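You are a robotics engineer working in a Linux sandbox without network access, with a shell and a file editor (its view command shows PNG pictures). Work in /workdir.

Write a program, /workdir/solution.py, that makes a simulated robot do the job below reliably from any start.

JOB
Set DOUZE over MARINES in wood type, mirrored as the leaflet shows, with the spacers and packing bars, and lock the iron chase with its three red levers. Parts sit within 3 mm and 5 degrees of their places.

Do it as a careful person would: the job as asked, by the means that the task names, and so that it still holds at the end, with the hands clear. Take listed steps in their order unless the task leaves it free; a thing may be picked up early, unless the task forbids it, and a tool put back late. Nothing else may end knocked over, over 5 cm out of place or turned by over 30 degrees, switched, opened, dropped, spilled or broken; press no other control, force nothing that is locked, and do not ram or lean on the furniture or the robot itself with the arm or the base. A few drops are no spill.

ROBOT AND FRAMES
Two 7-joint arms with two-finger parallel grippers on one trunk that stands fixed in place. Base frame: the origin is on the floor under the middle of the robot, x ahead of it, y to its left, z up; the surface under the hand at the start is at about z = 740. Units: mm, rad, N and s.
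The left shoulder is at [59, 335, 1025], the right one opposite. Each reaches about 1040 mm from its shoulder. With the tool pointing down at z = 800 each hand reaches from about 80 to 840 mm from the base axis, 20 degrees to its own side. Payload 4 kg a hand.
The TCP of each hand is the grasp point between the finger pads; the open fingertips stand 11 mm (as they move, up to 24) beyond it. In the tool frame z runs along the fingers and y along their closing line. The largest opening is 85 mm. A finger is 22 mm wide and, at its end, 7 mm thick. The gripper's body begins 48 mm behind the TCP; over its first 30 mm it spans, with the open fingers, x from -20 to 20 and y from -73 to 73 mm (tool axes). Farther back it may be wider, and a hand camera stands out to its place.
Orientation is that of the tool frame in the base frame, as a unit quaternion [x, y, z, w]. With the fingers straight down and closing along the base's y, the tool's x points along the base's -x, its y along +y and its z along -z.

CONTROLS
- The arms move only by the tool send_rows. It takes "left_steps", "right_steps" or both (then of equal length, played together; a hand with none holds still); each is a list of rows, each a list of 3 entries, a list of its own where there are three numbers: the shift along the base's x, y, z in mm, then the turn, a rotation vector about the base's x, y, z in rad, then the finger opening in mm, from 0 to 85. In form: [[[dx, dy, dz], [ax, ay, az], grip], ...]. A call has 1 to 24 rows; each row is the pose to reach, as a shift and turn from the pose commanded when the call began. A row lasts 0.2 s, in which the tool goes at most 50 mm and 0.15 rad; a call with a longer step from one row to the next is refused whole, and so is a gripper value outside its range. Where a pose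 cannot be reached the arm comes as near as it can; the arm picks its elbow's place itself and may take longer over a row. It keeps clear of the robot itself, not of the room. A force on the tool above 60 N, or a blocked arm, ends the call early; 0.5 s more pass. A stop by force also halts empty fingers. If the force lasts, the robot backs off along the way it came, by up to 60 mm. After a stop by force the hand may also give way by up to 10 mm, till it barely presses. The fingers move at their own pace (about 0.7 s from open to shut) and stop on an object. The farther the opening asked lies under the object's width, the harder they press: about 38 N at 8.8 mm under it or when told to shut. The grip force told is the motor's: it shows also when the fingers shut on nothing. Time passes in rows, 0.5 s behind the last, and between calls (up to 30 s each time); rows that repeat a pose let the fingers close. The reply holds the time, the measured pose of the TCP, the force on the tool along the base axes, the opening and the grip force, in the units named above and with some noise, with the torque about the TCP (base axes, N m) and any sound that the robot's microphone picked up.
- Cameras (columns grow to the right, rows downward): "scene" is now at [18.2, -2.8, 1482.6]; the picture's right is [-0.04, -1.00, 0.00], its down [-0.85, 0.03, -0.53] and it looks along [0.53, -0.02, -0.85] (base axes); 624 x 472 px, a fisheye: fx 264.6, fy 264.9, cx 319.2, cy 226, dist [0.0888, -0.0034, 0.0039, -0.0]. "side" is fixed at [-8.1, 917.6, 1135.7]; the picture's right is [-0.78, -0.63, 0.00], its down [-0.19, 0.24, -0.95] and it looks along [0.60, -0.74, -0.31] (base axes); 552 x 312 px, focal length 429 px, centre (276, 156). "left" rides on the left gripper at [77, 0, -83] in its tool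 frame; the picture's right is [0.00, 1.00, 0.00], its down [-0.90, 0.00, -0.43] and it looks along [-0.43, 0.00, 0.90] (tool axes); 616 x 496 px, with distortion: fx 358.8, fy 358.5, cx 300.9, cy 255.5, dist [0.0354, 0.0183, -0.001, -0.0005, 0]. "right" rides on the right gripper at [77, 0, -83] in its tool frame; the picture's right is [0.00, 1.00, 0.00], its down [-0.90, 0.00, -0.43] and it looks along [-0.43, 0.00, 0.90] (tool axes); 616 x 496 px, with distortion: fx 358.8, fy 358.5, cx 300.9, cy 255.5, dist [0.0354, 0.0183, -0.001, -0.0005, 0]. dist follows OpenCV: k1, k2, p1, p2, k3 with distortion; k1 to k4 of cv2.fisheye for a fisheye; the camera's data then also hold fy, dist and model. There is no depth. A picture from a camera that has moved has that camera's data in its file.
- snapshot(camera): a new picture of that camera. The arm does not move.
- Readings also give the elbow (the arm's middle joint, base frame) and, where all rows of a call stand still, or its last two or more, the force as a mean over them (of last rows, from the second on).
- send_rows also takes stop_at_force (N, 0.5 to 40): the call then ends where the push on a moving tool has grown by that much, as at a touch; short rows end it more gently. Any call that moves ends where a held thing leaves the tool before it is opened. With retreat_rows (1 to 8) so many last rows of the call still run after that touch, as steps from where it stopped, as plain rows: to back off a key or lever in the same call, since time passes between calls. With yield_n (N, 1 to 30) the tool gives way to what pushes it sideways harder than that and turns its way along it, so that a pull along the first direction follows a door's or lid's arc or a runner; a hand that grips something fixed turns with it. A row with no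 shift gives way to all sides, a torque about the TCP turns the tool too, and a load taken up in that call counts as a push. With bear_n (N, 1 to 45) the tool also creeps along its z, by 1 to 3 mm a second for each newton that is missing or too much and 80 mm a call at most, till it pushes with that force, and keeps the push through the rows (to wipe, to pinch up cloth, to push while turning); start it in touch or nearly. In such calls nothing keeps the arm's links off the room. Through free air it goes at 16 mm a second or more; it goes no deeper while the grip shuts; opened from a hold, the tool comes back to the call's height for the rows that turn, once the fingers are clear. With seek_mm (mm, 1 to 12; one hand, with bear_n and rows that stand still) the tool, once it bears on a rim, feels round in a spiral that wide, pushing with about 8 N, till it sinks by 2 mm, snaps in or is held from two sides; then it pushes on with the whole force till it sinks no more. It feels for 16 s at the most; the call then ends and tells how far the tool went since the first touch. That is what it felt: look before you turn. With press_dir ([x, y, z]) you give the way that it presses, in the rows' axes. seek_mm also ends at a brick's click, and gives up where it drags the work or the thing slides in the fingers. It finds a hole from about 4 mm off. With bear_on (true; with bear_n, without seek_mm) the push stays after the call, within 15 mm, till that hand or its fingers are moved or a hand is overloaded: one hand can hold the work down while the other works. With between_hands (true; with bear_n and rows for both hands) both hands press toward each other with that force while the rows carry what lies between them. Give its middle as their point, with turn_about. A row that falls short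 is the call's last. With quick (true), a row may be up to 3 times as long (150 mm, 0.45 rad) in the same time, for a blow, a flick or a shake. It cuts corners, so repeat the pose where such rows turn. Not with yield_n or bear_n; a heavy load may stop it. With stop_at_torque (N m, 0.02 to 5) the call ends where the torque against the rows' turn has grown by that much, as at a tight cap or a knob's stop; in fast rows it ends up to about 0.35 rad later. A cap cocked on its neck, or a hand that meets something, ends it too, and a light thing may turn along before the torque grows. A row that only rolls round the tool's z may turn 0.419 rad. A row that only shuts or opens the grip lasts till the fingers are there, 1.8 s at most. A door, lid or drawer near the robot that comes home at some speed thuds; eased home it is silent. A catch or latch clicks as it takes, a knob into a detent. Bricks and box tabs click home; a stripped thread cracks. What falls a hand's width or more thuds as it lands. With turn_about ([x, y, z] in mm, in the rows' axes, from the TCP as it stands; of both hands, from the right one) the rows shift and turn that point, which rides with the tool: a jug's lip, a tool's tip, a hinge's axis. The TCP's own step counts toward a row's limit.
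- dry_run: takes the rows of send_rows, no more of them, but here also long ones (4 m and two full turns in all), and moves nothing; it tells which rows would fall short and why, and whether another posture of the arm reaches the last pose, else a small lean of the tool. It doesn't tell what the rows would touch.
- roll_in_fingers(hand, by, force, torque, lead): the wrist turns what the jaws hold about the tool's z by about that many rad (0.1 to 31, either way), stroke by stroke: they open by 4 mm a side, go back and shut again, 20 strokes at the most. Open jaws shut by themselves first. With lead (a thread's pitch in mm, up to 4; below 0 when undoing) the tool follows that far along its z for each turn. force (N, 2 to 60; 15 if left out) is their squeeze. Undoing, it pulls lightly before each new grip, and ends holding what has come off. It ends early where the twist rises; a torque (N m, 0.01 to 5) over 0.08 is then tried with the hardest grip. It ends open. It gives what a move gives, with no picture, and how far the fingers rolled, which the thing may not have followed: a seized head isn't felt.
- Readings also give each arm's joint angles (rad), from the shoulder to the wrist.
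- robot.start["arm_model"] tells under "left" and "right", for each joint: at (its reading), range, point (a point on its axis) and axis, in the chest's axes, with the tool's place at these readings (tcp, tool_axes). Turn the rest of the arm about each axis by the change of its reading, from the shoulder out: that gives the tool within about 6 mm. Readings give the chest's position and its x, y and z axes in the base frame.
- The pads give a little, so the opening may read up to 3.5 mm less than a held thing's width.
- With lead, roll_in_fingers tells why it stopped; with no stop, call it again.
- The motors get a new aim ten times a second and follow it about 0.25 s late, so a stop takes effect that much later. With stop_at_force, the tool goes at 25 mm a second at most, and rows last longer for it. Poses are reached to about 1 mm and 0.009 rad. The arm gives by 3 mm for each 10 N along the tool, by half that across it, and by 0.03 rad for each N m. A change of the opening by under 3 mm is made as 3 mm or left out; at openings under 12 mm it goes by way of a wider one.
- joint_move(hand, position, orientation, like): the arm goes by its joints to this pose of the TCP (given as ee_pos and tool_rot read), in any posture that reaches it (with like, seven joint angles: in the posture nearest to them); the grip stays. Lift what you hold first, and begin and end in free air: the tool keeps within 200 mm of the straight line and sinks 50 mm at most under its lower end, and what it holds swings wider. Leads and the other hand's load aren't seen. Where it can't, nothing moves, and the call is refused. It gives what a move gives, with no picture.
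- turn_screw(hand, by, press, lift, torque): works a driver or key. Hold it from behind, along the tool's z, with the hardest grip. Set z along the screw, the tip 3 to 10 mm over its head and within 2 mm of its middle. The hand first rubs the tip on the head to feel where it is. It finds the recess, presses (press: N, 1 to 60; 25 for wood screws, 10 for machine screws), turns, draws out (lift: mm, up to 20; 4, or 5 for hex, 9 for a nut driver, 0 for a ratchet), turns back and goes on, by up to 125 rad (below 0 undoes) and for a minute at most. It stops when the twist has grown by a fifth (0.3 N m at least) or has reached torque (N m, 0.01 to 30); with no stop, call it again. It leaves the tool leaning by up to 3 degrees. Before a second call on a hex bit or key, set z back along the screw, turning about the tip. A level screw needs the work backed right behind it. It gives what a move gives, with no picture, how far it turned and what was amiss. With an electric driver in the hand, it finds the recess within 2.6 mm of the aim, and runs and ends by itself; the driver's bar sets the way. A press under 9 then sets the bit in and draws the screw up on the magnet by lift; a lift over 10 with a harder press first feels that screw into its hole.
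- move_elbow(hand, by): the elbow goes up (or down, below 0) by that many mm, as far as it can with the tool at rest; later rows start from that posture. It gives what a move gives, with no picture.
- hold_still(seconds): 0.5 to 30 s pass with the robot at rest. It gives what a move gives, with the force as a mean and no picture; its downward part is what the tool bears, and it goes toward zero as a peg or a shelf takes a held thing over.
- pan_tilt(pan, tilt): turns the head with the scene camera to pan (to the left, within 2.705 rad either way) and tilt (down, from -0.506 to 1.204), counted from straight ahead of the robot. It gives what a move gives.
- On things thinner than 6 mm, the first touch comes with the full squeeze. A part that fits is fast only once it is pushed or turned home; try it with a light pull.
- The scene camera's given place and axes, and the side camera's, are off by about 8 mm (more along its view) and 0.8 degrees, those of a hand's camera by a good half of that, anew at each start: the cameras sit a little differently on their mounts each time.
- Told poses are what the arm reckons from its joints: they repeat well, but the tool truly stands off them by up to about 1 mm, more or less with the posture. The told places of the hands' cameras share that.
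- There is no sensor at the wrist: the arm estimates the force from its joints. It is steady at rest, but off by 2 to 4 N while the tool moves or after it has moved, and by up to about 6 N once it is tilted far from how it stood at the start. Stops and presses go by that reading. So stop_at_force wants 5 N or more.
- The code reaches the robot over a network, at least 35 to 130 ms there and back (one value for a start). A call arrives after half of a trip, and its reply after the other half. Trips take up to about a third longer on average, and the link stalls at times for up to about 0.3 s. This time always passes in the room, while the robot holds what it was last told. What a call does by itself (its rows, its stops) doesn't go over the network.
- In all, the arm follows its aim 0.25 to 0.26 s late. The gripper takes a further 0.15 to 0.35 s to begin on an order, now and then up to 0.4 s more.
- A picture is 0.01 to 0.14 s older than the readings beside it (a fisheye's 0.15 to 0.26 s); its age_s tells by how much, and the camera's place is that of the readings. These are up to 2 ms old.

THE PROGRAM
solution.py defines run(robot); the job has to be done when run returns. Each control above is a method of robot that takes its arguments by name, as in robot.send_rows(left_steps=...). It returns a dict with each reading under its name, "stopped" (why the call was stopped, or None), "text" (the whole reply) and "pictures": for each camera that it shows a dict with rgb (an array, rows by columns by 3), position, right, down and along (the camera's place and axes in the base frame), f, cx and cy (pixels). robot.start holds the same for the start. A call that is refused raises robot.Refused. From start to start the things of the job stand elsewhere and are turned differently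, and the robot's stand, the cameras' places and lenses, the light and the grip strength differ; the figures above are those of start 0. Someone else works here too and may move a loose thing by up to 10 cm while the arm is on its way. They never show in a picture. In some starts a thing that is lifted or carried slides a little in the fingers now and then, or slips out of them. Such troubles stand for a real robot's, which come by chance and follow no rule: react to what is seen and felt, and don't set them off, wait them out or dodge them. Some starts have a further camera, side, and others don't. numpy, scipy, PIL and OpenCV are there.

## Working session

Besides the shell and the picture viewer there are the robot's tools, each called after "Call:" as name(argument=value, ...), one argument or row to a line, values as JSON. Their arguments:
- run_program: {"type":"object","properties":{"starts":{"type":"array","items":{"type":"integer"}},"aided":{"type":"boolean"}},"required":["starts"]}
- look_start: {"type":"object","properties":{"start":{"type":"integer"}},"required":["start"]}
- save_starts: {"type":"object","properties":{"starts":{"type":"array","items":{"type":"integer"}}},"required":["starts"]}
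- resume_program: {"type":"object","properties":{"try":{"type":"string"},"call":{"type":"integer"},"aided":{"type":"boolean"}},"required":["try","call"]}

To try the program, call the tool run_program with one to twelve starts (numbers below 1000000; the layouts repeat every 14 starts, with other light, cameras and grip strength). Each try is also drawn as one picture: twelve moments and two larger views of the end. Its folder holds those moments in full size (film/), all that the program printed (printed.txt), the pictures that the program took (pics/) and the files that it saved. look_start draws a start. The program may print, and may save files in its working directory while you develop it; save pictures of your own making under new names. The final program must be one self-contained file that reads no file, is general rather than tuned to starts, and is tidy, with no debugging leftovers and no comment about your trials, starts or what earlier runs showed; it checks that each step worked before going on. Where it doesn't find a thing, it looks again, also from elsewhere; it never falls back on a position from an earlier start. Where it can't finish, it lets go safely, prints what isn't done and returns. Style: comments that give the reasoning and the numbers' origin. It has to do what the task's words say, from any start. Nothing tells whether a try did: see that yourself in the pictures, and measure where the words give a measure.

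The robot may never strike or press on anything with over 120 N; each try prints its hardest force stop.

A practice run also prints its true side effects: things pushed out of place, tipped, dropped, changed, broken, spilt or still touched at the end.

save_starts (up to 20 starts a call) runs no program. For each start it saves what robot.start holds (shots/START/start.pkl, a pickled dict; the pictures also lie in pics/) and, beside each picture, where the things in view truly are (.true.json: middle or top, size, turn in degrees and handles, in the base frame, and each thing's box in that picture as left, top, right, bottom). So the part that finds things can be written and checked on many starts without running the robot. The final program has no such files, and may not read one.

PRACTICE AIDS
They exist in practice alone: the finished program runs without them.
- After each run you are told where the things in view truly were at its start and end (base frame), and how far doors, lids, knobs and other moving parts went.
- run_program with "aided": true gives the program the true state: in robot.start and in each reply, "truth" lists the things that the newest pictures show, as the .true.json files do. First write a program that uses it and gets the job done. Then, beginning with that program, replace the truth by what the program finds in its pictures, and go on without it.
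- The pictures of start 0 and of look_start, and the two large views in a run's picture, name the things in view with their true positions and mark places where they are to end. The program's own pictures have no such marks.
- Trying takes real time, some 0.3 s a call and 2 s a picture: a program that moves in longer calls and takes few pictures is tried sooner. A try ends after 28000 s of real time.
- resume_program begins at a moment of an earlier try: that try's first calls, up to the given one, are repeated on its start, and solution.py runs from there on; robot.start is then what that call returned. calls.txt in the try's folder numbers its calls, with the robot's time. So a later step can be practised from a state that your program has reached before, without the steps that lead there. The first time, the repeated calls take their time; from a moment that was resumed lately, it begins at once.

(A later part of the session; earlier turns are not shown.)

```bash
cd /workdir && ls && wc -l src/*.py && cat src/a_head.py src/c_geom.py
```

```text
ba0.py
ba1.npy
ba1.py
ba2.py
build.sh
col.py
dev.py
gl0.py
gl1.py
gl2.py
gl3.py
gl4.py
glyphs.pkl
lf0.py
mini.py
mont.py
pics
poly0.pkl
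poly1.pkl
prof.py
rp.py
runs
shots
solution.py
src
start0
t_cls.py
t_crop.py
t_dist.py
t_find.py
t_patch.py
t_plan.py
t_scene.py
t_see.py
v
wrglyph.py
   52 src/a_head.py
   35 src/b_glyphs.py
  156 src/c_geom.py
  354 src/d_vision.py
  185 src/e_chase.py
  174 src/f_arm.py
   59 src/g_bench.py
  285 src/h_plan.py
  354 src/i_job.py
   35 src/z_dev.py
 1689 total
"""Set DOUZE over MARINES in wood type and lock the chase.

The hand cameras are calibrated on the chase. Each part is found by matching its
drawn outline to the pictures, carried into the chase, set down a finger's
thickness short of its place and pushed home with the shut fingertips. Then the
three cam levers are swung to their stops.

Units are mm and rad. A pose is a 4 x 4 matrix. The chase's own frame has its
origin on the stone in the far right inner corner, u running left along the far
rail and v toward the robot. These are the directions "along the line" and "down
the page" of the print, so in (u, v) the mirrored forme reads like ordinary text.
"""
import functools
import itertools
from dataclasses import dataclass

import cv2
import numpy as np
from scipy.ndimage import map_coordinates
from scipy.optimize import least_squares
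from scipy.spatial.transform import Rotation

# ------------------------------------------------------------------ the things

# Sizes of the chase, triangulated from hand camera pictures.
INNER = (227.5, 128.8)                  # clear space between the rails, along u and v
RAIL_WIDTH, RAIL_HEIGHT = 14.0, 12.0
STONE = (-35.4, 263.3, -30.4, 168.5)    # u from, u to, v from, v to
STONE_HEIGHT = 20.0
TABLE_Z = 740.0                         # as the task gives it; a touch refines it
WORK_AREA = (480.0, 660.0)              # half axes of the table's room round the chase

# Each lever's pivot (u, v) and its direction when open. The leaflet shows them
# locked a third of a turn further anticlockwise. The side one comes first: the
# lines must close up lengthwise before the other two pinch them.
LEVERS = (((207.0, 40.0), np.radians(-60)), ((44.5, 109.0), np.radians(30)),
          ((133.5, 109.0), np.radians(30)))
LEVER_SWING = np.radians(120)
LEVER_LENGTH, LEVER_WIDTH, LEVER_TOP = 39.5, 6.0, 23.0
CAM_RADIUS, CAM_THROW, CAM_HEIGHT, POST_RADIUS = 12.5, 4.5, 12.5, 5.5

# The leaflet is a board that leans back behind the chase.
LEAFLET_WIDTH, LEAFLET_SLOPE, LEAFLET_LEAN = 426.0, 306.0, np.radians(30)

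# Sizes along u, v and up. C and P lie on the table too and must be left alone.
LETTER_WIDTHS = dict(A=29, C=26, D=28, E=22, I=14, M=34, N=28, O=28, P=26, R=27, S=24,
                     U=26, Z=24)
SIZES = {letter: (width, 36, 23) for letter, width in LETTER_WIDTHS.items()}
SIZES.update({"spacer": (25, 36, 17), "strip": (178, 8, 17), "long bar": (178, 12, 17),
              "short bar": (12, 79, 17)})
RELIEF = 3.0                            # the inked face stands this high on its block


# -------------------------------------------------------------------- geometry

def shift(x=0.0, y=0.0, z=0.0):
    pose = np.eye(4)
    pose[:3, 3] = x, y, z
    return pose


def turn(x=0.0, y=0.0, z=0.0):
    """The pose for a rotation vector."""
    pose = np.eye(4)
    pose[:3, :3] = cv2.Rodrigues(np.array([x, y, z], float))[0]
    return pose


def inverse(pose):
    return np.linalg.inv(pose)


def apply(pose, points):
    return np.asarray(points, float) @ pose[:3, :3].T + pose[:3, 3]


def rotation_vector(pose):
    return Rotation.from_matrix(pose[:3, :3]).as_rotvec()


def yaw_of(pose):
    return np.arctan2(pose[1, 0], pose[0, 0])


def wrap(angle):
    return (angle + np.pi) % (2 * np.pi) - np.pi


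def about(point, motion):
    """The motion, carried out about a point instead of the origin."""
    return shift(*point) @ motion @ shift(*-np.asarray(point))


CORNERS = np.array(list(itertools.product((-0.5, 0.5), repeat=3)))


@dataclass(eq=False)
class Box:
    """A loose part or an obstacle; its pose is that of its middle."""
    kind: str
    pose: np.ndarray
    size: tuple
    rounding: float = 0.0       # radius of the upright edges
    seen_from: float = np.inf   # distance of the camera that gave the pose
    fresh = False

    @property
    def centre(self):
        return self.pose[:3, 3]

    @property
    def height(self):
        return np.abs(self.pose[2, :3]) @ self.size

    @property
    def upright(self):
        """Letters must lie face up; the plain parts are alike either way up."""
        return (self.pose[2, 2] if self.kind in GLYPHS else abs(self.pose[2, 2])) > 0.9

    def at(self, pose):
        return Box(self.kind, pose, self.size, self.rounding, self.seen_from)

    def corners(self):
        return apply(self.pose, CORNERS * self.size)

    def surface(self, spacing=4.0):
        """Points all over the faces."""
        return apply(self.pose, box_points(tuple(self.size), spacing))

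    def distance(self, points):
        """Signed distance of each point from the surface."""
        beyond = np.abs((points - self.centre) @ self.pose[:3, :3]) - np.divide(self.size, 2)
        flat = beyond[:, :2] + self.rounding
        aside = (np.linalg.norm(np.maximum(flat, 0), axis=1) + np.minimum(flat.max(1), 0)
                 - self.rounding)
        above = beyond[:, 2]
        return (np.hypot(np.maximum(aside, 0), np.maximum(above, 0))
                + np.minimum(np.maximum(aside, above), 0))


@functools.lru_cache(maxsize=None)
def box_points(size, spacing):
    axes = [np.linspace(-s / 2, s / 2, int(np.ceil(s / spacing)) + 1) for s in size]
    grid = np.stack(np.meshgrid(*axes), -1).reshape(-1, 3)
    return grid[np.isclose(np.abs(grid), np.divide(size, 2)).any(1)]


def span(kind, frame, xs, ys, zs, rounding=0.0):
    """The box between given limits along a frame's axes."""
    limits = np.array([xs, ys, zs], float)
    return Box(kind, frame @ shift(*limits.mean(1)), tuple(np.ptp(limits, axis=1)), rounding)


def part_at(kind, pose):
    return Box(kind, pose, SIZES[kind])


def clearance(points, obstacles):
    """The least distance from any point to any obstacle, up to 50 mm."""
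    low, high = points.min(0), points.max(0)
    least = 50.0
    for box in obstacles:
        reach = np.abs(box.pose[:3, :3]) @ box.size / 2
        if np.maximum(box.centre - reach - high, low - box.centre - reach).max() < least:
            least = min(least, box.distance(points).min())
    return least


# --------------------------------------------------------------------- the hand

PAD_WIDTH, PAD_THICKNESS = 22.0, 7.0
FINGER_THICKNESS = 13.0     # with the link behind the pad, from 6 mm above the tip on
OPEN, SHUT = 85.0, 0.0
DOWN = turn(y=np.pi)        # fingers straight down, closing along y


def tip_reach(gap):
    """How far the fingertips stand beyond the TCP. They swing on 57 mm links, from
    11 mm when open to the 24.4 mm that a touch on the table gives when shut."""
    return np.sqrt(57.15 ** 2 - (gap / 2 - 4.9) ** 2) - 32.5


@functools.lru_cache(maxsize=None)
def finger_boxes(gap):
    """Pads, links and knuckles in the tool frame, as the other hand's camera shows them."""
    tip, inner, here = tip_reach(gap), gap / 2, np.eye(4)
    boxes = []
    for side in (-1, 1):
        for kind, half, across, along in (
                ("pad", PAD_WIDTH / 2, (inner, inner + PAD_THICKNESS), (tip - 38, tip)),
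                ("link", 7.5, (inner + PAD_THICKNESS, inner + FINGER_THICKNESS),
                 (tip - 44, tip - 6)),
                ("knuckle", 15, (inner, inner + 33), (tip - 62, tip - 42)),
                ("crank", 20, (0, 62 + gap / 8), (-78, min(tip - 60, -48)))):
            boxes.append(span(kind, here, (-half, half), np.multiply(side, across), along))
    return boxes


@functools.lru_cache(maxsize=None)
def hand_points(gap):
    """Points on the whole hand up to the wrist joint, in the tool frame."""
    here = np.eye(4)
    body = (span("camera", here, (-56, 102), (-24, 24), (-125, -78)),
            span("flange", here, (-45, 90), (-45, 45), (-185, -125)),
            span("wrist", here, (-50, 50), (-50, 50), (-360, -185)))
    fine = [box.surface(3.0 if box.kind in ("pad", "link") else 9.0) for box in finger_boxes(gap)]
    return np.vstack(fine + [box.surface(16.0) for box in body])
```

```bash
cd /workdir && cat src/d_vision.py
```

```text
# --------------------------------------------------------------------- pictures

class View:
    """A picture with its lens distortion taken out, and where it was taken from."""

    def __init__(self, picture, tint=None, mount=np.eye(4), tool=None, gap=OPEN):
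        fx, cx, cy = picture["f"], picture["cx"], picture["cy"]
        lens = np.array([[fx, 0, cx], [0, picture.get("fy", fx), cy], [0, 0, 1]])
        dist = np.array(picture.get("dist", np.zeros(5)), float)
        size = picture["rgb"].shape[1::-1]
        if picture.get("model") == "fisheye":
            # Straightened, the middle of a fisheye picture takes a larger canvas.
            size = (2 * size[0], 2 * size[1])
            self.lens = np.array([[1.5 * fx, 0, 2 * cx], [0, 1.5 * fx, 2 * cy], [0, 0, 1]])
            maps = cv2.fisheye.initUndistortRectifyMap(lens, dist, np.eye(3), self.lens, size,
                                                       cv2.CV_32FC1)
        else:
            self.lens = lens
            maps = cv2.initUndistortRectifyMap(lens, dist, None, lens, size, cv2.CV_32FC1)
        self.rgb = cv2.remap(np.asarray(picture["rgb"], np.float32), *maps, cv2.INTER_LINEAR,
                             borderMode=cv2.BORDER_REPLICATE)
        self.told = shift(*picture["position"])
        axes = np.stack([picture["right"], picture["down"], picture["along"]], 1)
        self.told[:3, :3] = Rotation.from_matrix(axes).as_matrix()
        self.pose = self.told @ mount

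        # Free: within the picture and not hidden by the hand's own fingers.
        inside = cv2.remap(np.ones(picture["rgb"].shape[:2], np.uint8), *maps, cv2.INTER_NEAREST)
        self.free = cv2.erode(inside, np.ones((7, 7), np.uint8), borderValue=0)
        if tool is not None:
            fingers = [box.at(tool @ box.pose) for box in finger_boxes(round(gap))]
            self.free &= 1 - self.outline(fingers, grow=6)

        logs = np.log(cv2.GaussianBlur(self.rgb, (0, 0), 0.6) + 6)
        self.light = logs.mean(2)
        self.ratios = logs[..., :1] - logs[..., [2, 1]]
        self.balance(np.zeros(2) if tint is None else tint)

    def balance(self, tint):
        """Red over blue, as a logarithm, does not change with shade. Counted from the
        table's own (the tint), stone and ink give up to 0.2 and wood 0.3 to 0.8.
        Red less blue, the glow, is near zero off wood too, and blurs without a bias."""
        self.warmth, self.redness = np.moveaxis(self.ratios - tint, -1, 0).astype(np.float32)
        self.glow = self.rgb[..., 0] - np.float32(np.exp(tint[0] + 0.1)) * self.rgb[..., 2]
        self.wood = (np.clip((self.warmth - 0.15) / 0.3, 0, 1)
                     * np.clip(cv2.GaussianBlur(self.glow, (0, 0), 1.0) / 8, 0, 1))

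    def tints(self, points):
        return np.stack([self.sample(self.ratios[..., k], points[self.shows(points)])
                         for k in (0, 1)], 1)

    @property
    def eye(self):
        return self.pose[:3, 3]

    def project(self, points):
        seen = (np.asarray(points, float) - self.eye) @ self.pose[:3, :3]
        depth = np.maximum(seen[..., 2:], 5.0)
        return seen[..., :2] / depth * self.lens.diagonal()[:2] + self.lens[:2, 2]

    def pixels_per_mm(self, point):
        return self.lens[0, 0] / max((point - self.eye) @ self.pose[:3, 2], 5.0)

    def sample(self, image, points):
        pixels = self.project(points)
        return map_coordinates(image, [pixels[..., 1], pixels[..., 0]], order=1, output=float)

    def shows(self, points):
        return self.sample(self.free, points) > 0.99

    def outline(self, boxes, grow=0):
        """A mask of the boxes' silhouettes, grown by some pixels."""
        mask = np.zeros_like(self.free)
        for box in boxes:
            hull = cv2.convexHull(np.round(self.project(box.corners())).astype(np.int32))
            cv2.fillConvexPoly(mask, hull, 1)
        return cv2.dilate(mask, np.ones((2 * grow + 1,) * 2, np.uint8))

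    def plan(self, image, corner, shape, step=1.0):
        """The image as a map of a level plane: from the corner (x, y, z) on, columns run
        along x and rows along y."""
        plane = np.array([[step, 0, corner[0]], [0, step, corner[1]], [0, 0, corner[2]]], float)
        plane[:, 2] -= self.eye
        seen = self.pose[:3, :3].T @ plane
        flat = cv2.warpPerspective(image, self.lens @ seen, shape,
                                   flags=cv2.INTER_LINEAR | cv2.WARP_INVERSE_MAP)
        ahead = (seen[2, 0] * np.arange(shape[0]) + seen[2, 1] * np.arange(shape[1])[:, None]
                 + seen[2, 2]) > 0
        return flat * ahead


def correlation(first, second, weight):
    total = weight.sum() + 1e-6
    first = first - (first * weight).sum() / total
    second = second - (second * weight).sum() / total
    spread = np.sqrt((first ** 2 * weight).sum() * (second ** 2 * weight).sum())
    return float((first * second * weight).sum() / (spread + 1e-6))


COLOUR_BLUR = 1.15      # px: colour is this much softer than a drawn edge
# A box's six faces as corner numbers; the last is the one that carries a letter.
BOX_FACES = ([0, 1, 3, 2], [4, 5, 7, 6], [0, 1, 5, 4], [2, 3, 7, 6], [0, 2, 6, 4], [1, 3, 7, 5])


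class Window:
    """The piece of a view round one part, in which that part is drawn and compared."""

    def __init__(self, view, part, others=()):
        self.view, self.part = view, part
        self.scale = view.pixels_per_mm(part.centre)
        pixels = view.project(part.corners())
        limit = np.array(view.free.shape[::-1])
        self.low = np.clip(pixels.min(0) - 12 * self.scale, 0, limit - 8).astype(int)
        self.high = np.clip(pixels.max(0) + 12 * self.scale, self.low + 8, limit).astype(int)
        self.cut = np.s_[self.low[1]:self.high[1], self.low[0]:self.high[0]]
        self.fine = 4 if np.prod(self.high - self.low) < 40000 else 2
        self.seen = view.glow[self.cut]
        self.body = CORNERS * part.size
        self.body[1::2, 2] -= RELIEF * (part.kind in GLYPHS)

        # Where a neighbour shows, this part's edge does not. Only a taller
        # neighbour, though, can cover this part's top.
        top = part.centre[2] + part.height / 2
        taller = [box for box in others if box.centre[2] + box.height / 2 > top + 2]
        own_top = self.draw(part.pose, [*(self.normals(part.pose)[:, 2] > 0.7), 1]) > 0.5
        hidden = (view.outline(others, grow=2)[self.cut] > 0) & ~own_top
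        hidden |= view.outline(taller, grow=2)[self.cut] > 0
        self.usable = (view.free[self.cut] * ~hidden).astype(np.float32)

    @staticmethod
    def normals(pose):
        return np.array([side * axis for axis in pose[:3, :3].T for side in (-1, 1)])

    def draw(self, pose, shades):
        """The part, with a shade for each face and one for the ink. It is drawn finer
        than the picture, to get the share of each pixel."""
        shape = self.high - self.low
        canvas = np.zeros(shape[::-1] * self.fine, np.float32)

        def fill(outlines, shade):
            pixels = [(self.view.project(points) - self.low + 0.5) * self.fine - 0.5
                      for points in outlines]
            cv2.fillPoly(canvas, [np.int32(np.round(16 * p)) for p in pixels], float(shade), shift=4)
        corners = apply(pose, self.body)
        facing = [(self.view.eye - corners[face[0]]) @ normal > 0
                  for face, normal in zip(BOX_FACES, self.normals(pose))]
        for face, shade in itertools.compress(zip(BOX_FACES, shades), facing):
            fill([corners[face]], shade)
        if self.part.kind in GLYPHS and facing[-1]:
            # The raised letter's flanks are inked too.
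            for z in self.part.size[2] / 2 - np.linspace(0, RELIEF, 3):
                fill([apply(pose, np.c_[outline, np.full(len(outline), z)])
                      for outline in GLYPHS[self.part.kind]], shades[-1])
        return cv2.resize(canvas, shape, interpolation=cv2.INTER_AREA)

    def drawn(self, pose, shades):
        return cv2.GaussianBlur(self.draw(pose, shades), (0, 0), COLOUR_BLUR)

    def near(self, pose, margin):
        """Weights: the usable pixels on the part and within a margin (mm) of it."""
        outside = np.uint8(self.draw(pose, np.ones(7)) < 0.5)
        away = cv2.distanceTransform(outside, cv2.DIST_L2, 3)
        return self.usable * (away < margin * self.scale + 1)

    def usual_shades(self, pose):
        """Against a face that looks up, the sides glow about 0.65 and the ink 0.15."""
        return np.r_[0.65 + 0.35 * np.maximum(self.normals(pose)[:, 2], 0), 0.15]

    def shades(self, pose):
        """The shades as this picture has them, within what light and shadow can do."""
        used, usual = self.near(pose, 4) > 0, self.usual_shades(pose)
        layers = np.stack([self.drawn(pose, unit)[used] for unit in np.eye(7)], 1)
        terms = np.c_[layers @ usual, layers, np.ones(len(layers))].astype(float)
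        damping = np.diag([1e-6] + [4 * self.scale ** 2] * 7 + [1e-6])
        solved = np.linalg.solve(terms.T @ terms + damping, terms.T @ self.seen[used])
        return usual + np.clip(solved[1:8] / max(solved[0], 3), -0.3, [0.4] * 6 + [0.2])

    def fit(self, pose, motion, freedoms, blurs):
        """Move the drawn part onto the seen one, by Gauss-Newton from coarse to fine.

        motion(pose, amounts) gives the moved pose; a unit of each amount should be
        about a millimetre. What the picture does not tell stays as it was."""
        for blur in blurs:
            weight = self.near(pose, 3 + 1.5 * blur)
            used = weight > 0
            if used.sum() < 50:
                break
            shades = self.usual_shades(pose) if blur > 1 else self.shades(pose)

            def soft(image):
                return cv2.GaussianBlur(image * weight, (0, 0), blur * self.scale)[used]
            seen, level = soft(self.seen), soft(np.float32(1))
            for _ in range(5):
                drawn = soft(self.drawn(pose, shades))
                slopes = [(soft(self.drawn(motion(pose, 0.4 * unit), shades)) - drawn) / 0.4
                          for unit in np.eye(freedoms)]
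                terms = np.stack(slopes + [drawn, level], 1).astype(float)
                damping = np.diag([0.01 * self.scale ** 2] * freedoms + [1e-6, 1e-6])
                solved = np.linalg.solve(terms.T @ terms + damping, terms.T @ seen)
                amounts = np.clip(solved[:freedoms] / max(solved[freedoms], 3), -3, 3)
                pose = motion(pose, amounts)
                if np.abs(amounts).max() < 0.1 * blur:
                    break
        return pose

    def likeness(self, pose):
        """How well the picture agrees with the drawn part: 1 at best."""
        weight = self.near(pose, 4)
        if weight.sum() < 50:
            return 0.0
        return correlation(cv2.GaussianBlur(self.seen, (0, 0), 0.7),
                           cv2.GaussianBlur(self.drawn(pose, self.shades(pose)), (0, 0), 0.7), weight)

    def share_shown(self):
        points = self.part.surface(6.0)
        return self.view.shows(points[points[:, 2] > self.part.centre[2]]).mean()


def slide(pose, amounts):
    """The three freedoms of a part that lies flat."""
    return shift(amounts[0], amounts[1]) @ about(pose[:3, 3], turn(z=amounts[2] / 30)) @ pose


def lying(kind, x, y, floor, yaw, attitude=np.eye(4)):
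    part = part_at(kind, turn(z=yaw) @ attitude)
    return part.at(shift(x, y, floor + part.height / 2) @ part.pose)


def match(view, part, others=(), blurs=(3.0, 1.5, 0.4)):
    """The part, slid to where the view shows it, and a score from 0 to 1."""
    window = Window(view, part, others)
    found = part.at(window.fit(part.pose, slide, 3, blurs))
    found.seen_from = np.linalg.norm(view.eye - found.centre)
    window = Window(view, found, others)
    if window.share_shown() < (0.45 if max(part.size) > 100 else 0.85):
        return found, 0.0
    return found, window.likeness(found.pose)


PATCH = 25      # half the side of a letter's template, mm: the widest block's half diagonal


@functools.lru_cache(maxsize=None)
def letter_bank():
    """Every letter's face at every 10 degrees, at 1 px a mm, with the block's mask."""
    names, faces, masks = [], [], []
    for letter, yaw in itertools.product(GLYPHS, np.radians(np.arange(0, 360, 10))):
        def drawn(outlines):
            canvas = np.zeros((8 * PATCH,) * 2, np.uint8)
            corners = [(o @ turn(z=yaw)[:2, :2].T + PATCH + 0.5) * 4 for o in outlines]
            cv2.fillPoly(canvas, [c.astype(np.int32) for c in corners], 255)
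            return cv2.resize(canvas, (2 * PATCH,) * 2, interpolation=cv2.INTER_AREA) / 255
        mask = drawn([(CORNERS * SIZES[letter])[[0, 2, 6, 4], :2]])
        face = 1 - cv2.GaussianBlur(drawn(GLYPHS[letter]), (0, 0), 1.0)
        face = (face - (face * mask).sum() / mask.sum()) * mask
        names.append((letter, yaw))
        faces.append(face.ravel() / np.linalg.norm(face))
        masks.append(mask.ravel())
    return names, np.float32(faces).T, np.float32(masks).T


def read_letter(view, x, y, floor, others=()):
    """The letter that lies face up within 8 mm of a spot, and its score."""
    names, faces, masks = letter_bank()
    corner = np.array([x - PATCH - 8, y - PATCH - 8, floor + SIZES["E"][2] - 1])
    glow = view.plan(view.glow, corner, (2 * PATCH + 16,) * 2)
    patches = np.lib.stride_tricks.sliding_window_view(cv2.GaussianBlur(glow, (0, 0), 1.0),
                                                       (2 * PATCH,) * 2)[::2, ::2]
    rows = patches.reshape(-1, 4 * PATCH ** 2)
    spread = rows ** 2 @ masks - (rows @ masks) ** 2 / masks.sum(0)
    scores = rows @ faces / np.sqrt(np.maximum(spread, 0) + 100)
    best, tried = (None, 0.0), []
    for index in np.argsort(-scores.max(0)):
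        letter, yaw = names[index]
        if len(tried) == 5 or scores[:, index].max() < max(0.4, scores.max() - 0.2):
            break
        if any(name == letter and abs(wrap(yaw - other)) < 0.7 for name, other in tried):
            continue
        tried.append((letter, yaw))
        row, column = np.unravel_index(scores[:, index].argmax(), patches.shape[:2])
        guess = lying(letter, x - 8 + 2 * column, y - 8 + 2 * row, floor, yaw)
        best = max(best, match(view, guess, others, (1.5, 0.4)), key=lambda pair: pair[1])
    return best


def plain_guesses(view, centre, length, yaw, floor):
    """Spacers and bars that a patch of bare wood of this length could be."""
    # Red over green against red over blue: bars give 0.44, spacers 0.54, the strip 0.75.
    spot = centre + [[dx, dy, 0] for dx in (-2, 0, 2) for dy in (-2, 0, 2)]
    hue = view.sample(view.redness, spot).mean() / max(view.sample(view.warmth, spot).mean(), 0.1)
    if length > 130:
        kind, turns = "strip" if hue > 0.58 else "long bar", [0]
    elif length > 70:
        kind, turns = "short bar", [np.pi / 2]
    else:
        kind, turns = "spacer", np.arange(4) * np.pi / 4 if hue > 0.46 else []
    return [lying(kind, *centre[:2], floor, yaw + extra) for extra in turns]


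GOOD_MATCH = 0.9


def find_parts(view, floor, known=(), centre=None, radius=450):
    """What lies on a level floor in this view, apart from the known boxes.

    Returns the recognised parts, and the patches of wood that are none of them
    as boxes of kind "wood"."""
    centre = view.eye if centre is None else centre
    corner = np.array([centre[0] - radius, centre[1] - radius, floor + 21])
    shape = (2 * radius,) * 2
    found = []

    def unexplained(height):
        usable = view.free & (1 - view.outline([*known, *found], grow=3))
        return [view.plan(image, [*corner[:2], floor + height], shape)
                for image in (view.wood * usable, np.float32(usable))]

    # A letter shows as a dent of ink in a patch of wood.
    wood, usable = unexplained(21)
    closed = cv2.morphologyEx(wood, cv2.MORPH_CLOSE,
                              cv2.getStructuringElement(cv2.MORPH_ELLIPSE, (21, 21)))
    ink = cv2.GaussianBlur((closed - wood) * usable, (0, 0), 9)
    while ink.max() > 0.05:
        row, column = np.unravel_index(ink.argmax(), ink.shape)
        part, score = read_letter(view, corner[0] + column, corner[1] + row, floor, [*known, *found])
        if score > GOOD_MATCH and all(other.distance(part.centre[None]) > 4 for other in found):
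            found.append(part)
            cv2.circle(ink, np.int32(part.centre[:2] - corner[:2]), 25, 0, -1)
        cv2.circle(ink, (column, row), 13, 0, -1)

    wood, usable = unexplained(10)
    patches = cv2.morphologyEx(np.uint8(wood > 0.4), cv2.MORPH_OPEN, np.ones((5, 5), np.uint8))
    edge = cv2.dilate(np.uint8(view.plan(np.float32(view.free), [*corner[:2], floor + 10], shape)
                               < 0.5), np.ones((9, 9), np.uint8))
    strays = []
    for outline in cv2.findContours(patches, cv2.RETR_EXTERNAL, cv2.CHAIN_APPROX_NONE)[0]:
        middle, (length, width), degrees = cv2.minAreaRect(outline)
        if length < width:
            length, width, degrees = width, length, degrees + 90
        if not 250 < cv2.contourArea(outline) < 9000:       # less is a chip or an ink stain
            continue
        spot = np.array([*(corner[:2] + middle), floor + 10])
        whole = not edge[outline[:, 0, 1], outline[:, 0, 0]].any()
        guesses = plain_guesses(view, spot, length, np.radians(degrees), floor) if whole else []
        part, score = max((match(view, guess, [*known, *found]) for guess in guesses),
                          key=lambda pair: pair[1], default=(None, 0.0))
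        if score > GOOD_MATCH:
            found.append(part)
        else:
            strays.append(Box("wood", shift(*spot[:2], floor + 12) @ turn(z=np.radians(degrees)),
                              (length, width, 24), seen_from=np.linalg.norm(view.eye - spot)
                              if whole else np.inf))
    return found, strays
```

```bash
cd /workdir && cat src/e_chase.py src/f_arm.py
```

```text
# -------------------------------------------------------- the chase and the room

def frame_round(us, vs, z, margin=0.0, count=12):
    """Points round a rectangle, set out by a margin, and the outward normal at each."""
    points, normals = [], []
    for axis, side in itertools.product((0, 1), (0, 1)):
        point, normal = np.full((count, 3), float(z)), np.zeros((count, 3))
        normal[:, axis] = 2 * side - 1
        point[:, axis] = (us, vs)[axis][side] + margin * normal[0, axis]
        point[:, 1 - axis] = np.interp(np.linspace(0.08, 0.92, count), (0, 1), (us, vs)[1 - axis])
        points.append(point)
        normals.append(normal)
    return np.vstack(points), np.vstack(normals)


def find_pattern(view, bright, dark, guess, spread):
    """The level pose, within a spread (x, y, yaw) of a guess, that lays the bright points
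    on light and the dark points on dark. Also gives their correlation there."""
    points = np.vstack([bright, dark])
    signs = np.r_[np.ones(len(bright)) / len(bright), -np.ones(len(dark)) / len(dark)]
    signs /= np.linalg.norm(signs)
    step = np.array([8.0, 8.0, 0.06])       # well within the width of a rail, also at its ends
    for _ in range(3):
        light = cv2.GaussianBlur(view.light, (0, 0), 0.4 * step[0] * view.pixels_per_mm(guess[:3, 3]))
        xs, ys, yaws = (np.arange(-s, s + d / 2, d) for s, d in zip(spread, step))
        moves = np.array(list(itertools.product(xs, ys, [0])))
        best, start = -1.0, guess
        for yaw in yaws:
            turned = start @ turn(z=yaw)
            seen = view.sample(light, apply(turned, points) + moves[:, None])
            scores = seen @ signs / (seen.std(1) + 0.1) / np.sqrt(len(points))
            if scores.max() > best:
                best, guess = scores.max(), shift(*moves[scores.argmax()]) @ turned
        spread, step = step, step / 3
    return guess, best


class Chase:
    """Where the chase lies and how far its levers are turned."""

    def __init__(self, pose):
        self.pose = pose
        self.turned = [0.0] * len(LEVERS)

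    @classmethod
    def find(cls, view, guess, spread):
        """The dark iron frame on the pale stone, and a score for it."""
        inner = (0, INNER[0]), (0, INNER[1])
        bright = [frame_round(*inner, 0, -10)[0], frame_round(STONE[:2], STONE[2:], 0, -8)[0]]
        dark = [frame_round(*inner, RAIL_HEIGHT, RAIL_WIDTH / 2)[0],
                frame_round(STONE[:2], STONE[2:], -STONE_HEIGHT, 25, 6)[0]]
        pose, score = find_pattern(view, np.vstack(bright), np.vstack(dark), guess, spread)
        return cls(pose), score

    @property
    def middle(self):
        return apply(self.pose, [INNER[0] / 2, INNER[1] / 2, 0])

    def table_tint(self, views):
        """The colour of the table round the stone, to one camera."""
        table = apply(self.pose, frame_round(STONE[:2], STONE[2:], -STONE_HEIGHT, 28, 20)[0])
        return np.median(np.vstack([view.tints(table) for view in views]), axis=0)

    def lever_frame(self, index, turned):
        """On the stone at the pivot, with x along the lever."""
        pivot, direction = LEVERS[index]
        return self.pose @ shift(*pivot) @ turn(z=direction + turned)

    def lever(self, index, turned):
        return span("lever", self.lever_frame(index, turned), (0, LEVER_LENGTH),
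                    (-LEVER_WIDTH / 2, LEVER_WIDTH / 2), (LEVER_TOP - 8, LEVER_TOP))

    def cam(self, index, turned):
        """The round cam, whose lobe leads the lever by a third of a turn, and its post."""
        frame = self.lever_frame(index, turned)
        lobe = frame @ turn(z=LEVER_SWING) @ shift(CAM_THROW)
        return [span("cam", lobe, *[(-CAM_RADIUS, CAM_RADIUS)] * 2, (0, CAM_HEIGHT), CAM_RADIUS),
                span("post", frame, *[(-POST_RADIUS, POST_RADIUS)] * 2, (0, LEVER_TOP), POST_RADIUS)]

    def stone(self):
        return span("stone", self.pose, STONE[:2], STONE[2:], (-STONE_HEIGHT, 0))

    def rails(self):
        (u, v), w = INNER, RAIL_WIDTH
        return [span("rail", self.pose, us, vs, (0, RAIL_HEIGHT)) for us, vs in (
            ((-w, u + w), (-w, 0)), ((-w, u + w), (v, v + w)), ((-w, 0), (0, v)), ((u, u + w), (0, v)))]

    def ironwork(self):
        return self.rails() + [box for index, turned in enumerate(self.turned)
                               for box in (self.lever(index, turned), *self.cam(index, turned))]


def find_leaflet(view, chase):
    """The white board behind the chase, as a box that takes in its prop, and a score."""
    def on_board(margin):
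        points = frame_round((0, LEAFLET_SLOPE), (-LEAFLET_WIDTH / 2, LEAFLET_WIDTH / 2), 0, margin)[0]
        return apply(slope, points)
    slope = turn(y=LEAFLET_LEAN - np.pi / 2)
    guess = shift(*chase.middle + [230, 0, -STONE_HEIGHT])
    foot, score = find_pattern(view, np.vstack([on_board(-7), on_board(-25)]),
                               np.vstack([on_board(12), on_board(35)]), guess, (150, 350, 0.45))
    # The scene camera places it within about 20 mm.
    return span("leaflet", foot @ slope, (0, LEAFLET_SLOPE + 10),
                (-LEAFLET_WIDTH / 2 - 10, LEAFLET_WIDTH / 2 + 10), (-120, 10)), score


def find_patches(view, chase, leaflet):
    """The wood-coloured patches on the table, in the head's picture: spots where parts may
    lie, and boxes for the patches that are too broad for a part, such as the pencil pot."""
    view.balance(chase.table_tint([view]))
    corner = chase.middle - [400, 800, STONE_HEIGHT - 10]
    free = 1 - view.outline([chase.stone(), *chase.ironwork(), leaflet])
    wood = np.uint8(view.plan(view.wood * free, corner, (400, 533), 3) > 0.25)
    wood = cv2.morphologyEx(wood, cv2.MORPH_CLOSE, np.ones((3, 3), np.uint8))
    spots, tall = [], []
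    for outline in cv2.findContours(wood, cv2.RETR_EXTERNAL, cv2.CHAIN_APPROX_NONE)[0]:
        points = corner + 3 * np.c_[outline[:, 0], np.zeros(len(outline))]
        area = 9 * cv2.contourArea(outline)
        middle = points.mean(0)
        if 150 < area < 6500 and np.hypot(*(middle - chase.middle)[:2] / WORK_AREA) < 1:
            spots.append(middle)
        elif 6500 < area < 50000 and middle[0] > chase.middle[0]:
            # A tall thing's picture is drawn out away from the camera; its foot is nearest.
            rays = points - [*view.eye[:2], corner[2]]
            nearest = rays[np.linalg.norm(rays, axis=1).argmin()]
            foot = np.r_[view.eye[:2], corner[2]] + nearest * (1 + 35 / np.linalg.norm(nearest))
            tall.append(span("pot", shift(*foot), (-65, 65), (-65, 65), (-10, 230), 65))
    return spots, tall


def chase_edges():
    """Points on the top edges of stone and rails, the normals that point off their solid,
    and whether the picture gets lighter (1) or darker (-1) that way."""
    inner = (0, INNER[0]), (0, INNER[1])
    outer = [(low - RAIL_WIDTH, high + RAIL_WIDTH) for low, high in inner]
    points, normals = zip(frame_round(STONE[:2], STONE[2:], 0, count=20),
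                          frame_round(*outer, RAIL_HEIGHT, count=20),
                          frame_round(*inner, RAIL_HEIGHT, count=20))
    return (np.vstack(points), np.vstack([normals[0], normals[1], -normals[2]]),
            np.repeat([-1, 1, 1], len(points[0])))


def calibrate(views, chase_pose):
    """The camera's true seat on its hand and the chase's pose, from views all round it.

    Only edges that are seen against what lies behind them are used, as they are sharp
    whatever the light. Also gives the median misfit in pixels."""
    points, normals, lighter = chase_edges()
    greys = [cv2.GaussianBlur(view.rgb.mean(2), (0, 0), 0.7) for view in views]

    def unpack(values):
        mount = shift(*values[:3]) @ turn(*values[3:6] / 500)
        for view in views:
            view.pose = view.told @ mount
        return mount, chase_pose @ shift(*values[6:8]) @ turn(z=values[8] / 500)

    def edges_in(view, grey, pose, reach):
        spots, outward = apply(pose, points), normals @ pose[:3, :3].T
        offsets = np.arange(-reach, reach + 0.1, 0.2)
        lines = spots[:, None] + offsets[:, None] * outward[:, None]
        along = np.cross(outward, [0, 0, 1.0])[:, None]
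        slope = np.gradient(sum(view.sample(grey, lines + k * along) for k in (-1.5, 0, 1.5)), axis=1)
        slope *= lighter[:, None] / 3 / 0.2
        peak = slope.argmax(1)
        good = (((view.eye - spots) * outward).sum(1) < 0) & view.shows(lines).all(1)
        good &= (slope.max(1) > 4) & (peak > 0) & (peak < len(offsets) - 1)
        seen = lines[good, peak[good]]
        pixels = view.project(seen)
        tangent = view.project(seen + along[good, 0]) - pixels
        return good, pixels, tangent[:, ::-1] * [1, -1] / np.linalg.norm(tangent, axis=1)[:, None]

    def misfit(values, edges):
        spots = apply(unpack(values)[1], points)
        return np.concatenate([((view.project(spots[good]) - pixels) * across).sum(1)
                               for view, (good, pixels, across) in zip(views, edges)] + [values / 10])

    values = np.zeros(9)
    for reach in (11, 7, 4, 2.5, 2.5):
        pose = unpack(values)[1]
        edges = [edges_in(view, grey, pose, reach) for view, grey in zip(views, greys)]
        fit = least_squares(misfit, values, args=(edges,), loss="cauchy", f_scale=reach / 4)
        values = fit.x
    enough = len(fit.fun) > 50 * len(views)
    return (*unpack(values), np.median(np.abs(fit.fun)) if enough else np.inf)

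# --------------------------------------------------------------------- the arms

class Setback(Exception):
    """A step did not work; look again and try anew."""


class Stuck(Exception):
    """The job cannot be finished."""


# From the arm model: the two long links, and wrist joint to TCP.
UPPER_ARM, FOREARM, HAND_LENGTH = 420.8, 314.3, 309.5
# What dry runs allow with the elbow where the arm puts it, less a little: the wrist's
# distance from the shoulder, its bend, and the hand's twist from the arm's bearing.
STRETCH = (300.0, 716.0)
MOST_BEND = 1.85
TWIST = np.radians((8.0, 320.0))
# At rest an arm is drawn back to its side with the elbow up and a little out.
REST = (400.0, 0.35, TABLE_Z + 280, np.pi / 4)      # as a posture, see Arm
REST_JOINTS = [-0.9, 0.4, -0.65, 1.55, 0.25, 1.3, 2.3]
ROW_SHIFT, ROW_TURN = 45.0, 0.14        # just under what a row may do
ROWS_A_CALL = 22                        # keeps a call's whole turn under half a circle


def between(start, goal, step):
    """Poses along the straight way, no more than a step apart."""
    way = goal[:3, 3] - start[:3, 3]
    swing = rotation_vector(goal @ inverse(start))
    count = int(max(np.linalg.norm(way) / step, np.linalg.norm(swing) / ROW_TURN)) + 1
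    return [shift(*way * share) @ about(start[:3, 3], turn(*swing * share)) @ start
            for share in np.arange(1, count + 1) / count]


def raised(pose, height):
    return shift(z=height) @ pose


class Arm:
    """One arm with its hand and camera. Poses are those of the TCP."""

    def __init__(self, robot, side):
        self.robot, self.side = robot, side
        self.sign = 1 if side == "left" else -1
        start = robot.start
        joints = np.array(start["arm_model"][side]["point"])
        self.shoulder = start["chest position"] + np.r_[joints[0, :2], joints[1, 2]]
        self.offset = np.zeros(3)       # true place less told place
        self.mount = np.eye(4)          # the camera's true seat in its told frame
        self.tint = None
        self.grip = OPEN
        self.note(start)
        self.camera = inverse(self.pose) @ View(start["pictures"][side]).told

    def note(self, reply):
        self.reply = reply
        self.gap = reply[f"{self.side}_finger_gap"]
        self.force = np.array(reply[f"{self.side}_ft_force"])

    @property
    def pose(self):
        pose = shift(*self.reply[f"{self.side}_ee_pos"] + self.offset)
        pose[:3, :3] = Rotation.from_quat(self.reply[f"{self.side}_tool_rot"]).as_matrix()
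        return pose

    def look(self):
        picture = self.robot.snapshot(camera=self.side)["pictures"][self.side]
        picture = dict(picture, position=picture["position"] + self.offset)
        return View(picture, self.tint, self.mount, self.pose, self.gap)

    # A posture is a pose in terms of the arm: the wrist's distance and bearing from the
    # shoulder, the TCP's height, the hand's twist, and its lean in its own turned axes.
    # The way between two reachable postures is reachable too, and it keeps a held
    # part level.

    def posture(self, pose):
        wrist = pose[:3, 3] - HAND_LENGTH * pose[:3, 2] - self.shoulder
        bearing = np.arctan2(wrist[1], wrist[0])
        hinge = np.cross([0, 0, -1.0], pose[:3, 2])
        lean = hinge * np.arccos(np.clip(-pose[2, 2], -1, 1)) / max(np.linalg.norm(hinge), 1e-9)
        yaw = yaw_of(turn(*-lean) @ pose @ DOWN)
        twist = wrap(self.sign * (yaw - bearing) - TWIST.mean()) + TWIST.mean()
        return np.array([np.hypot(*wrist[:2]), bearing, pose[2, 3], twist,
                         *apply(turn(z=-yaw), lean)[:2]])

    def pose_in(self, posture):
        radius, bearing, height, twist, *lean = posture
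        pose = turn(z=bearing + self.sign * twist) @ turn(*lean) @ DOWN
        wrist = self.shoulder + radius * np.array([np.cos(bearing), np.sin(bearing), 0])
        return shift(*(wrist + HAND_LENGTH * pose[:3, 2])[:2], height) @ pose

    def reaches(self, *poses):
        for pose in poses:
            wrist = pose[:3, 3] - HAND_LENGTH * pose[:3, 2] - self.shoulder
            stretch = np.linalg.norm(wrist)
            _, bearing, _, twist, _, _ = self.posture(pose)
            if not (STRETCH[0] < stretch < STRETCH[1] and TWIST[0] < twist < TWIST[1]
                    and -1.3 < self.sign * bearing < 1.4):
                return False
            slope = np.arcsin(wrist[2] / stretch) - np.arccos(
                (FOREARM ** 2 + stretch ** 2 - UPPER_ARM ** 2) / (2 * FOREARM * stretch))
            forearm = turn(z=bearing) @ turn(y=-slope)
            if np.arccos(forearm[:3, 0] @ pose[:3, 2]) > MOST_BEND:
                return False
        return True

    def route(self, start, goal, obstacles, load=()):
        """Poses from start to goal that keep clear, if need be by drawing the hand in and
        up on the way. load: points on what the hand holds, in the tool frame."""
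        points = np.vstack([hand_points(round(self.grip))[::7], np.reshape(load, (-1, 3))])
        first, last = self.posture(start), self.posture(goal)
        room = min(12.0, *(clearance(apply(end, points), obstacles) - 1 for end in (start, goal)))
        for inward, upward in ((0, 0), (0, 50), (70, 0), (70, 70), (160, 30), (160, 140), (260, 80)):
            shares = np.linspace(0, 1, 241)[:, None]
            bulge = np.sin(np.pi * shares) * [-inward, 0, upward, 0, 0, 0]
            path = [start]
            for pose in map(self.pose_in, first + shares * (last - first) + bulge):
                if (np.linalg.norm((pose - path[-1])[:3, 3]) > 0.8 * ROW_SHIFT or np.trace(
                        pose[:3, :3] @ path[-1][:3, :3].T) < 1 + 2 * np.cos(0.75 * ROW_TURN)):
                    path.append(pose)
            if self.reaches(*path[2:]) and all(
                    clearance(apply(pose, points), obstacles) > room for pose in path[1:]):
                path.append(goal)
                return [pose for a, b in zip(path, path[1:]) for pose in between(a, b, ROW_SHIFT)]
        raise Setback("no clear way for the hand")

    @property
    def rest(self):
        return self.pose_in([REST[0], self.sign * REST[1], *REST[2:], 0, 0])

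    def untangle(self):
        """To rest by the joints, in the one posture that the reach above holds for."""
        self.note(self.robot.joint_move(
            hand=self.side, position=(self.rest[:3, 3] - self.offset).tolist(),
            orientation=Rotation.from_matrix(self.rest[:3, :3]).as_quat().tolist(), like=REST_JOINTS))

    def play(self, poses, **options):
        """Go through the poses. Gives the reason if the robot stopped on the way."""
        for first in range(0, len(poses), ROWS_A_CALL):
            # Rows count from the commanded pose, which the measured one follows closely.
            last, rows = self.pose, []
            for pose in poses[first:first + ROWS_A_CALL]:
                rows.append([(pose - last)[:3, 3].tolist(),
                             rotation_vector(pose @ inverse(last)).tolist(), float(self.grip)])
            self.note(self.robot.send_rows(**{f"{self.side}_steps": rows}, **options))
            if self.reply["stopped"]:
                return self.reply["stopped"]
            if np.linalg.norm((self.pose - pose)[:3, 3]) > 12 or np.linalg.norm(
                    rotation_vector(pose @ inverse(self.pose))) > 0.08:
                return "the arm fell short"
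        return None

    def follow(self, poses):
        """A way through free air. The last pose is held, so that the hand comes to rest."""
        stop = self.play([*poses, poses[-1]])
        if stop:
            raise Setback(stop)

    def move(self, goal, step=ROW_SHIFT):
        self.follow(between(self.pose, goal, step))

    def feel(self, goal, step, force):
        """Go straight until the push has grown by that force. Tells whether it did.

        A stop takes a little over a row to act, and each mm beyond a touch adds 3 to
        7 N, so short steps make a gentle touch."""
        stop = self.play(between(self.pose, goal, step), stop_at_force=force)
        if stop and "force" not in stop and "blocked" not in stop:
            raise Setback(stop)
        return bool(stop)

    def set_grip(self, grip):
        self.grip = float(np.clip(grip, SHUT, OPEN))
        self.play([self.pose])
```

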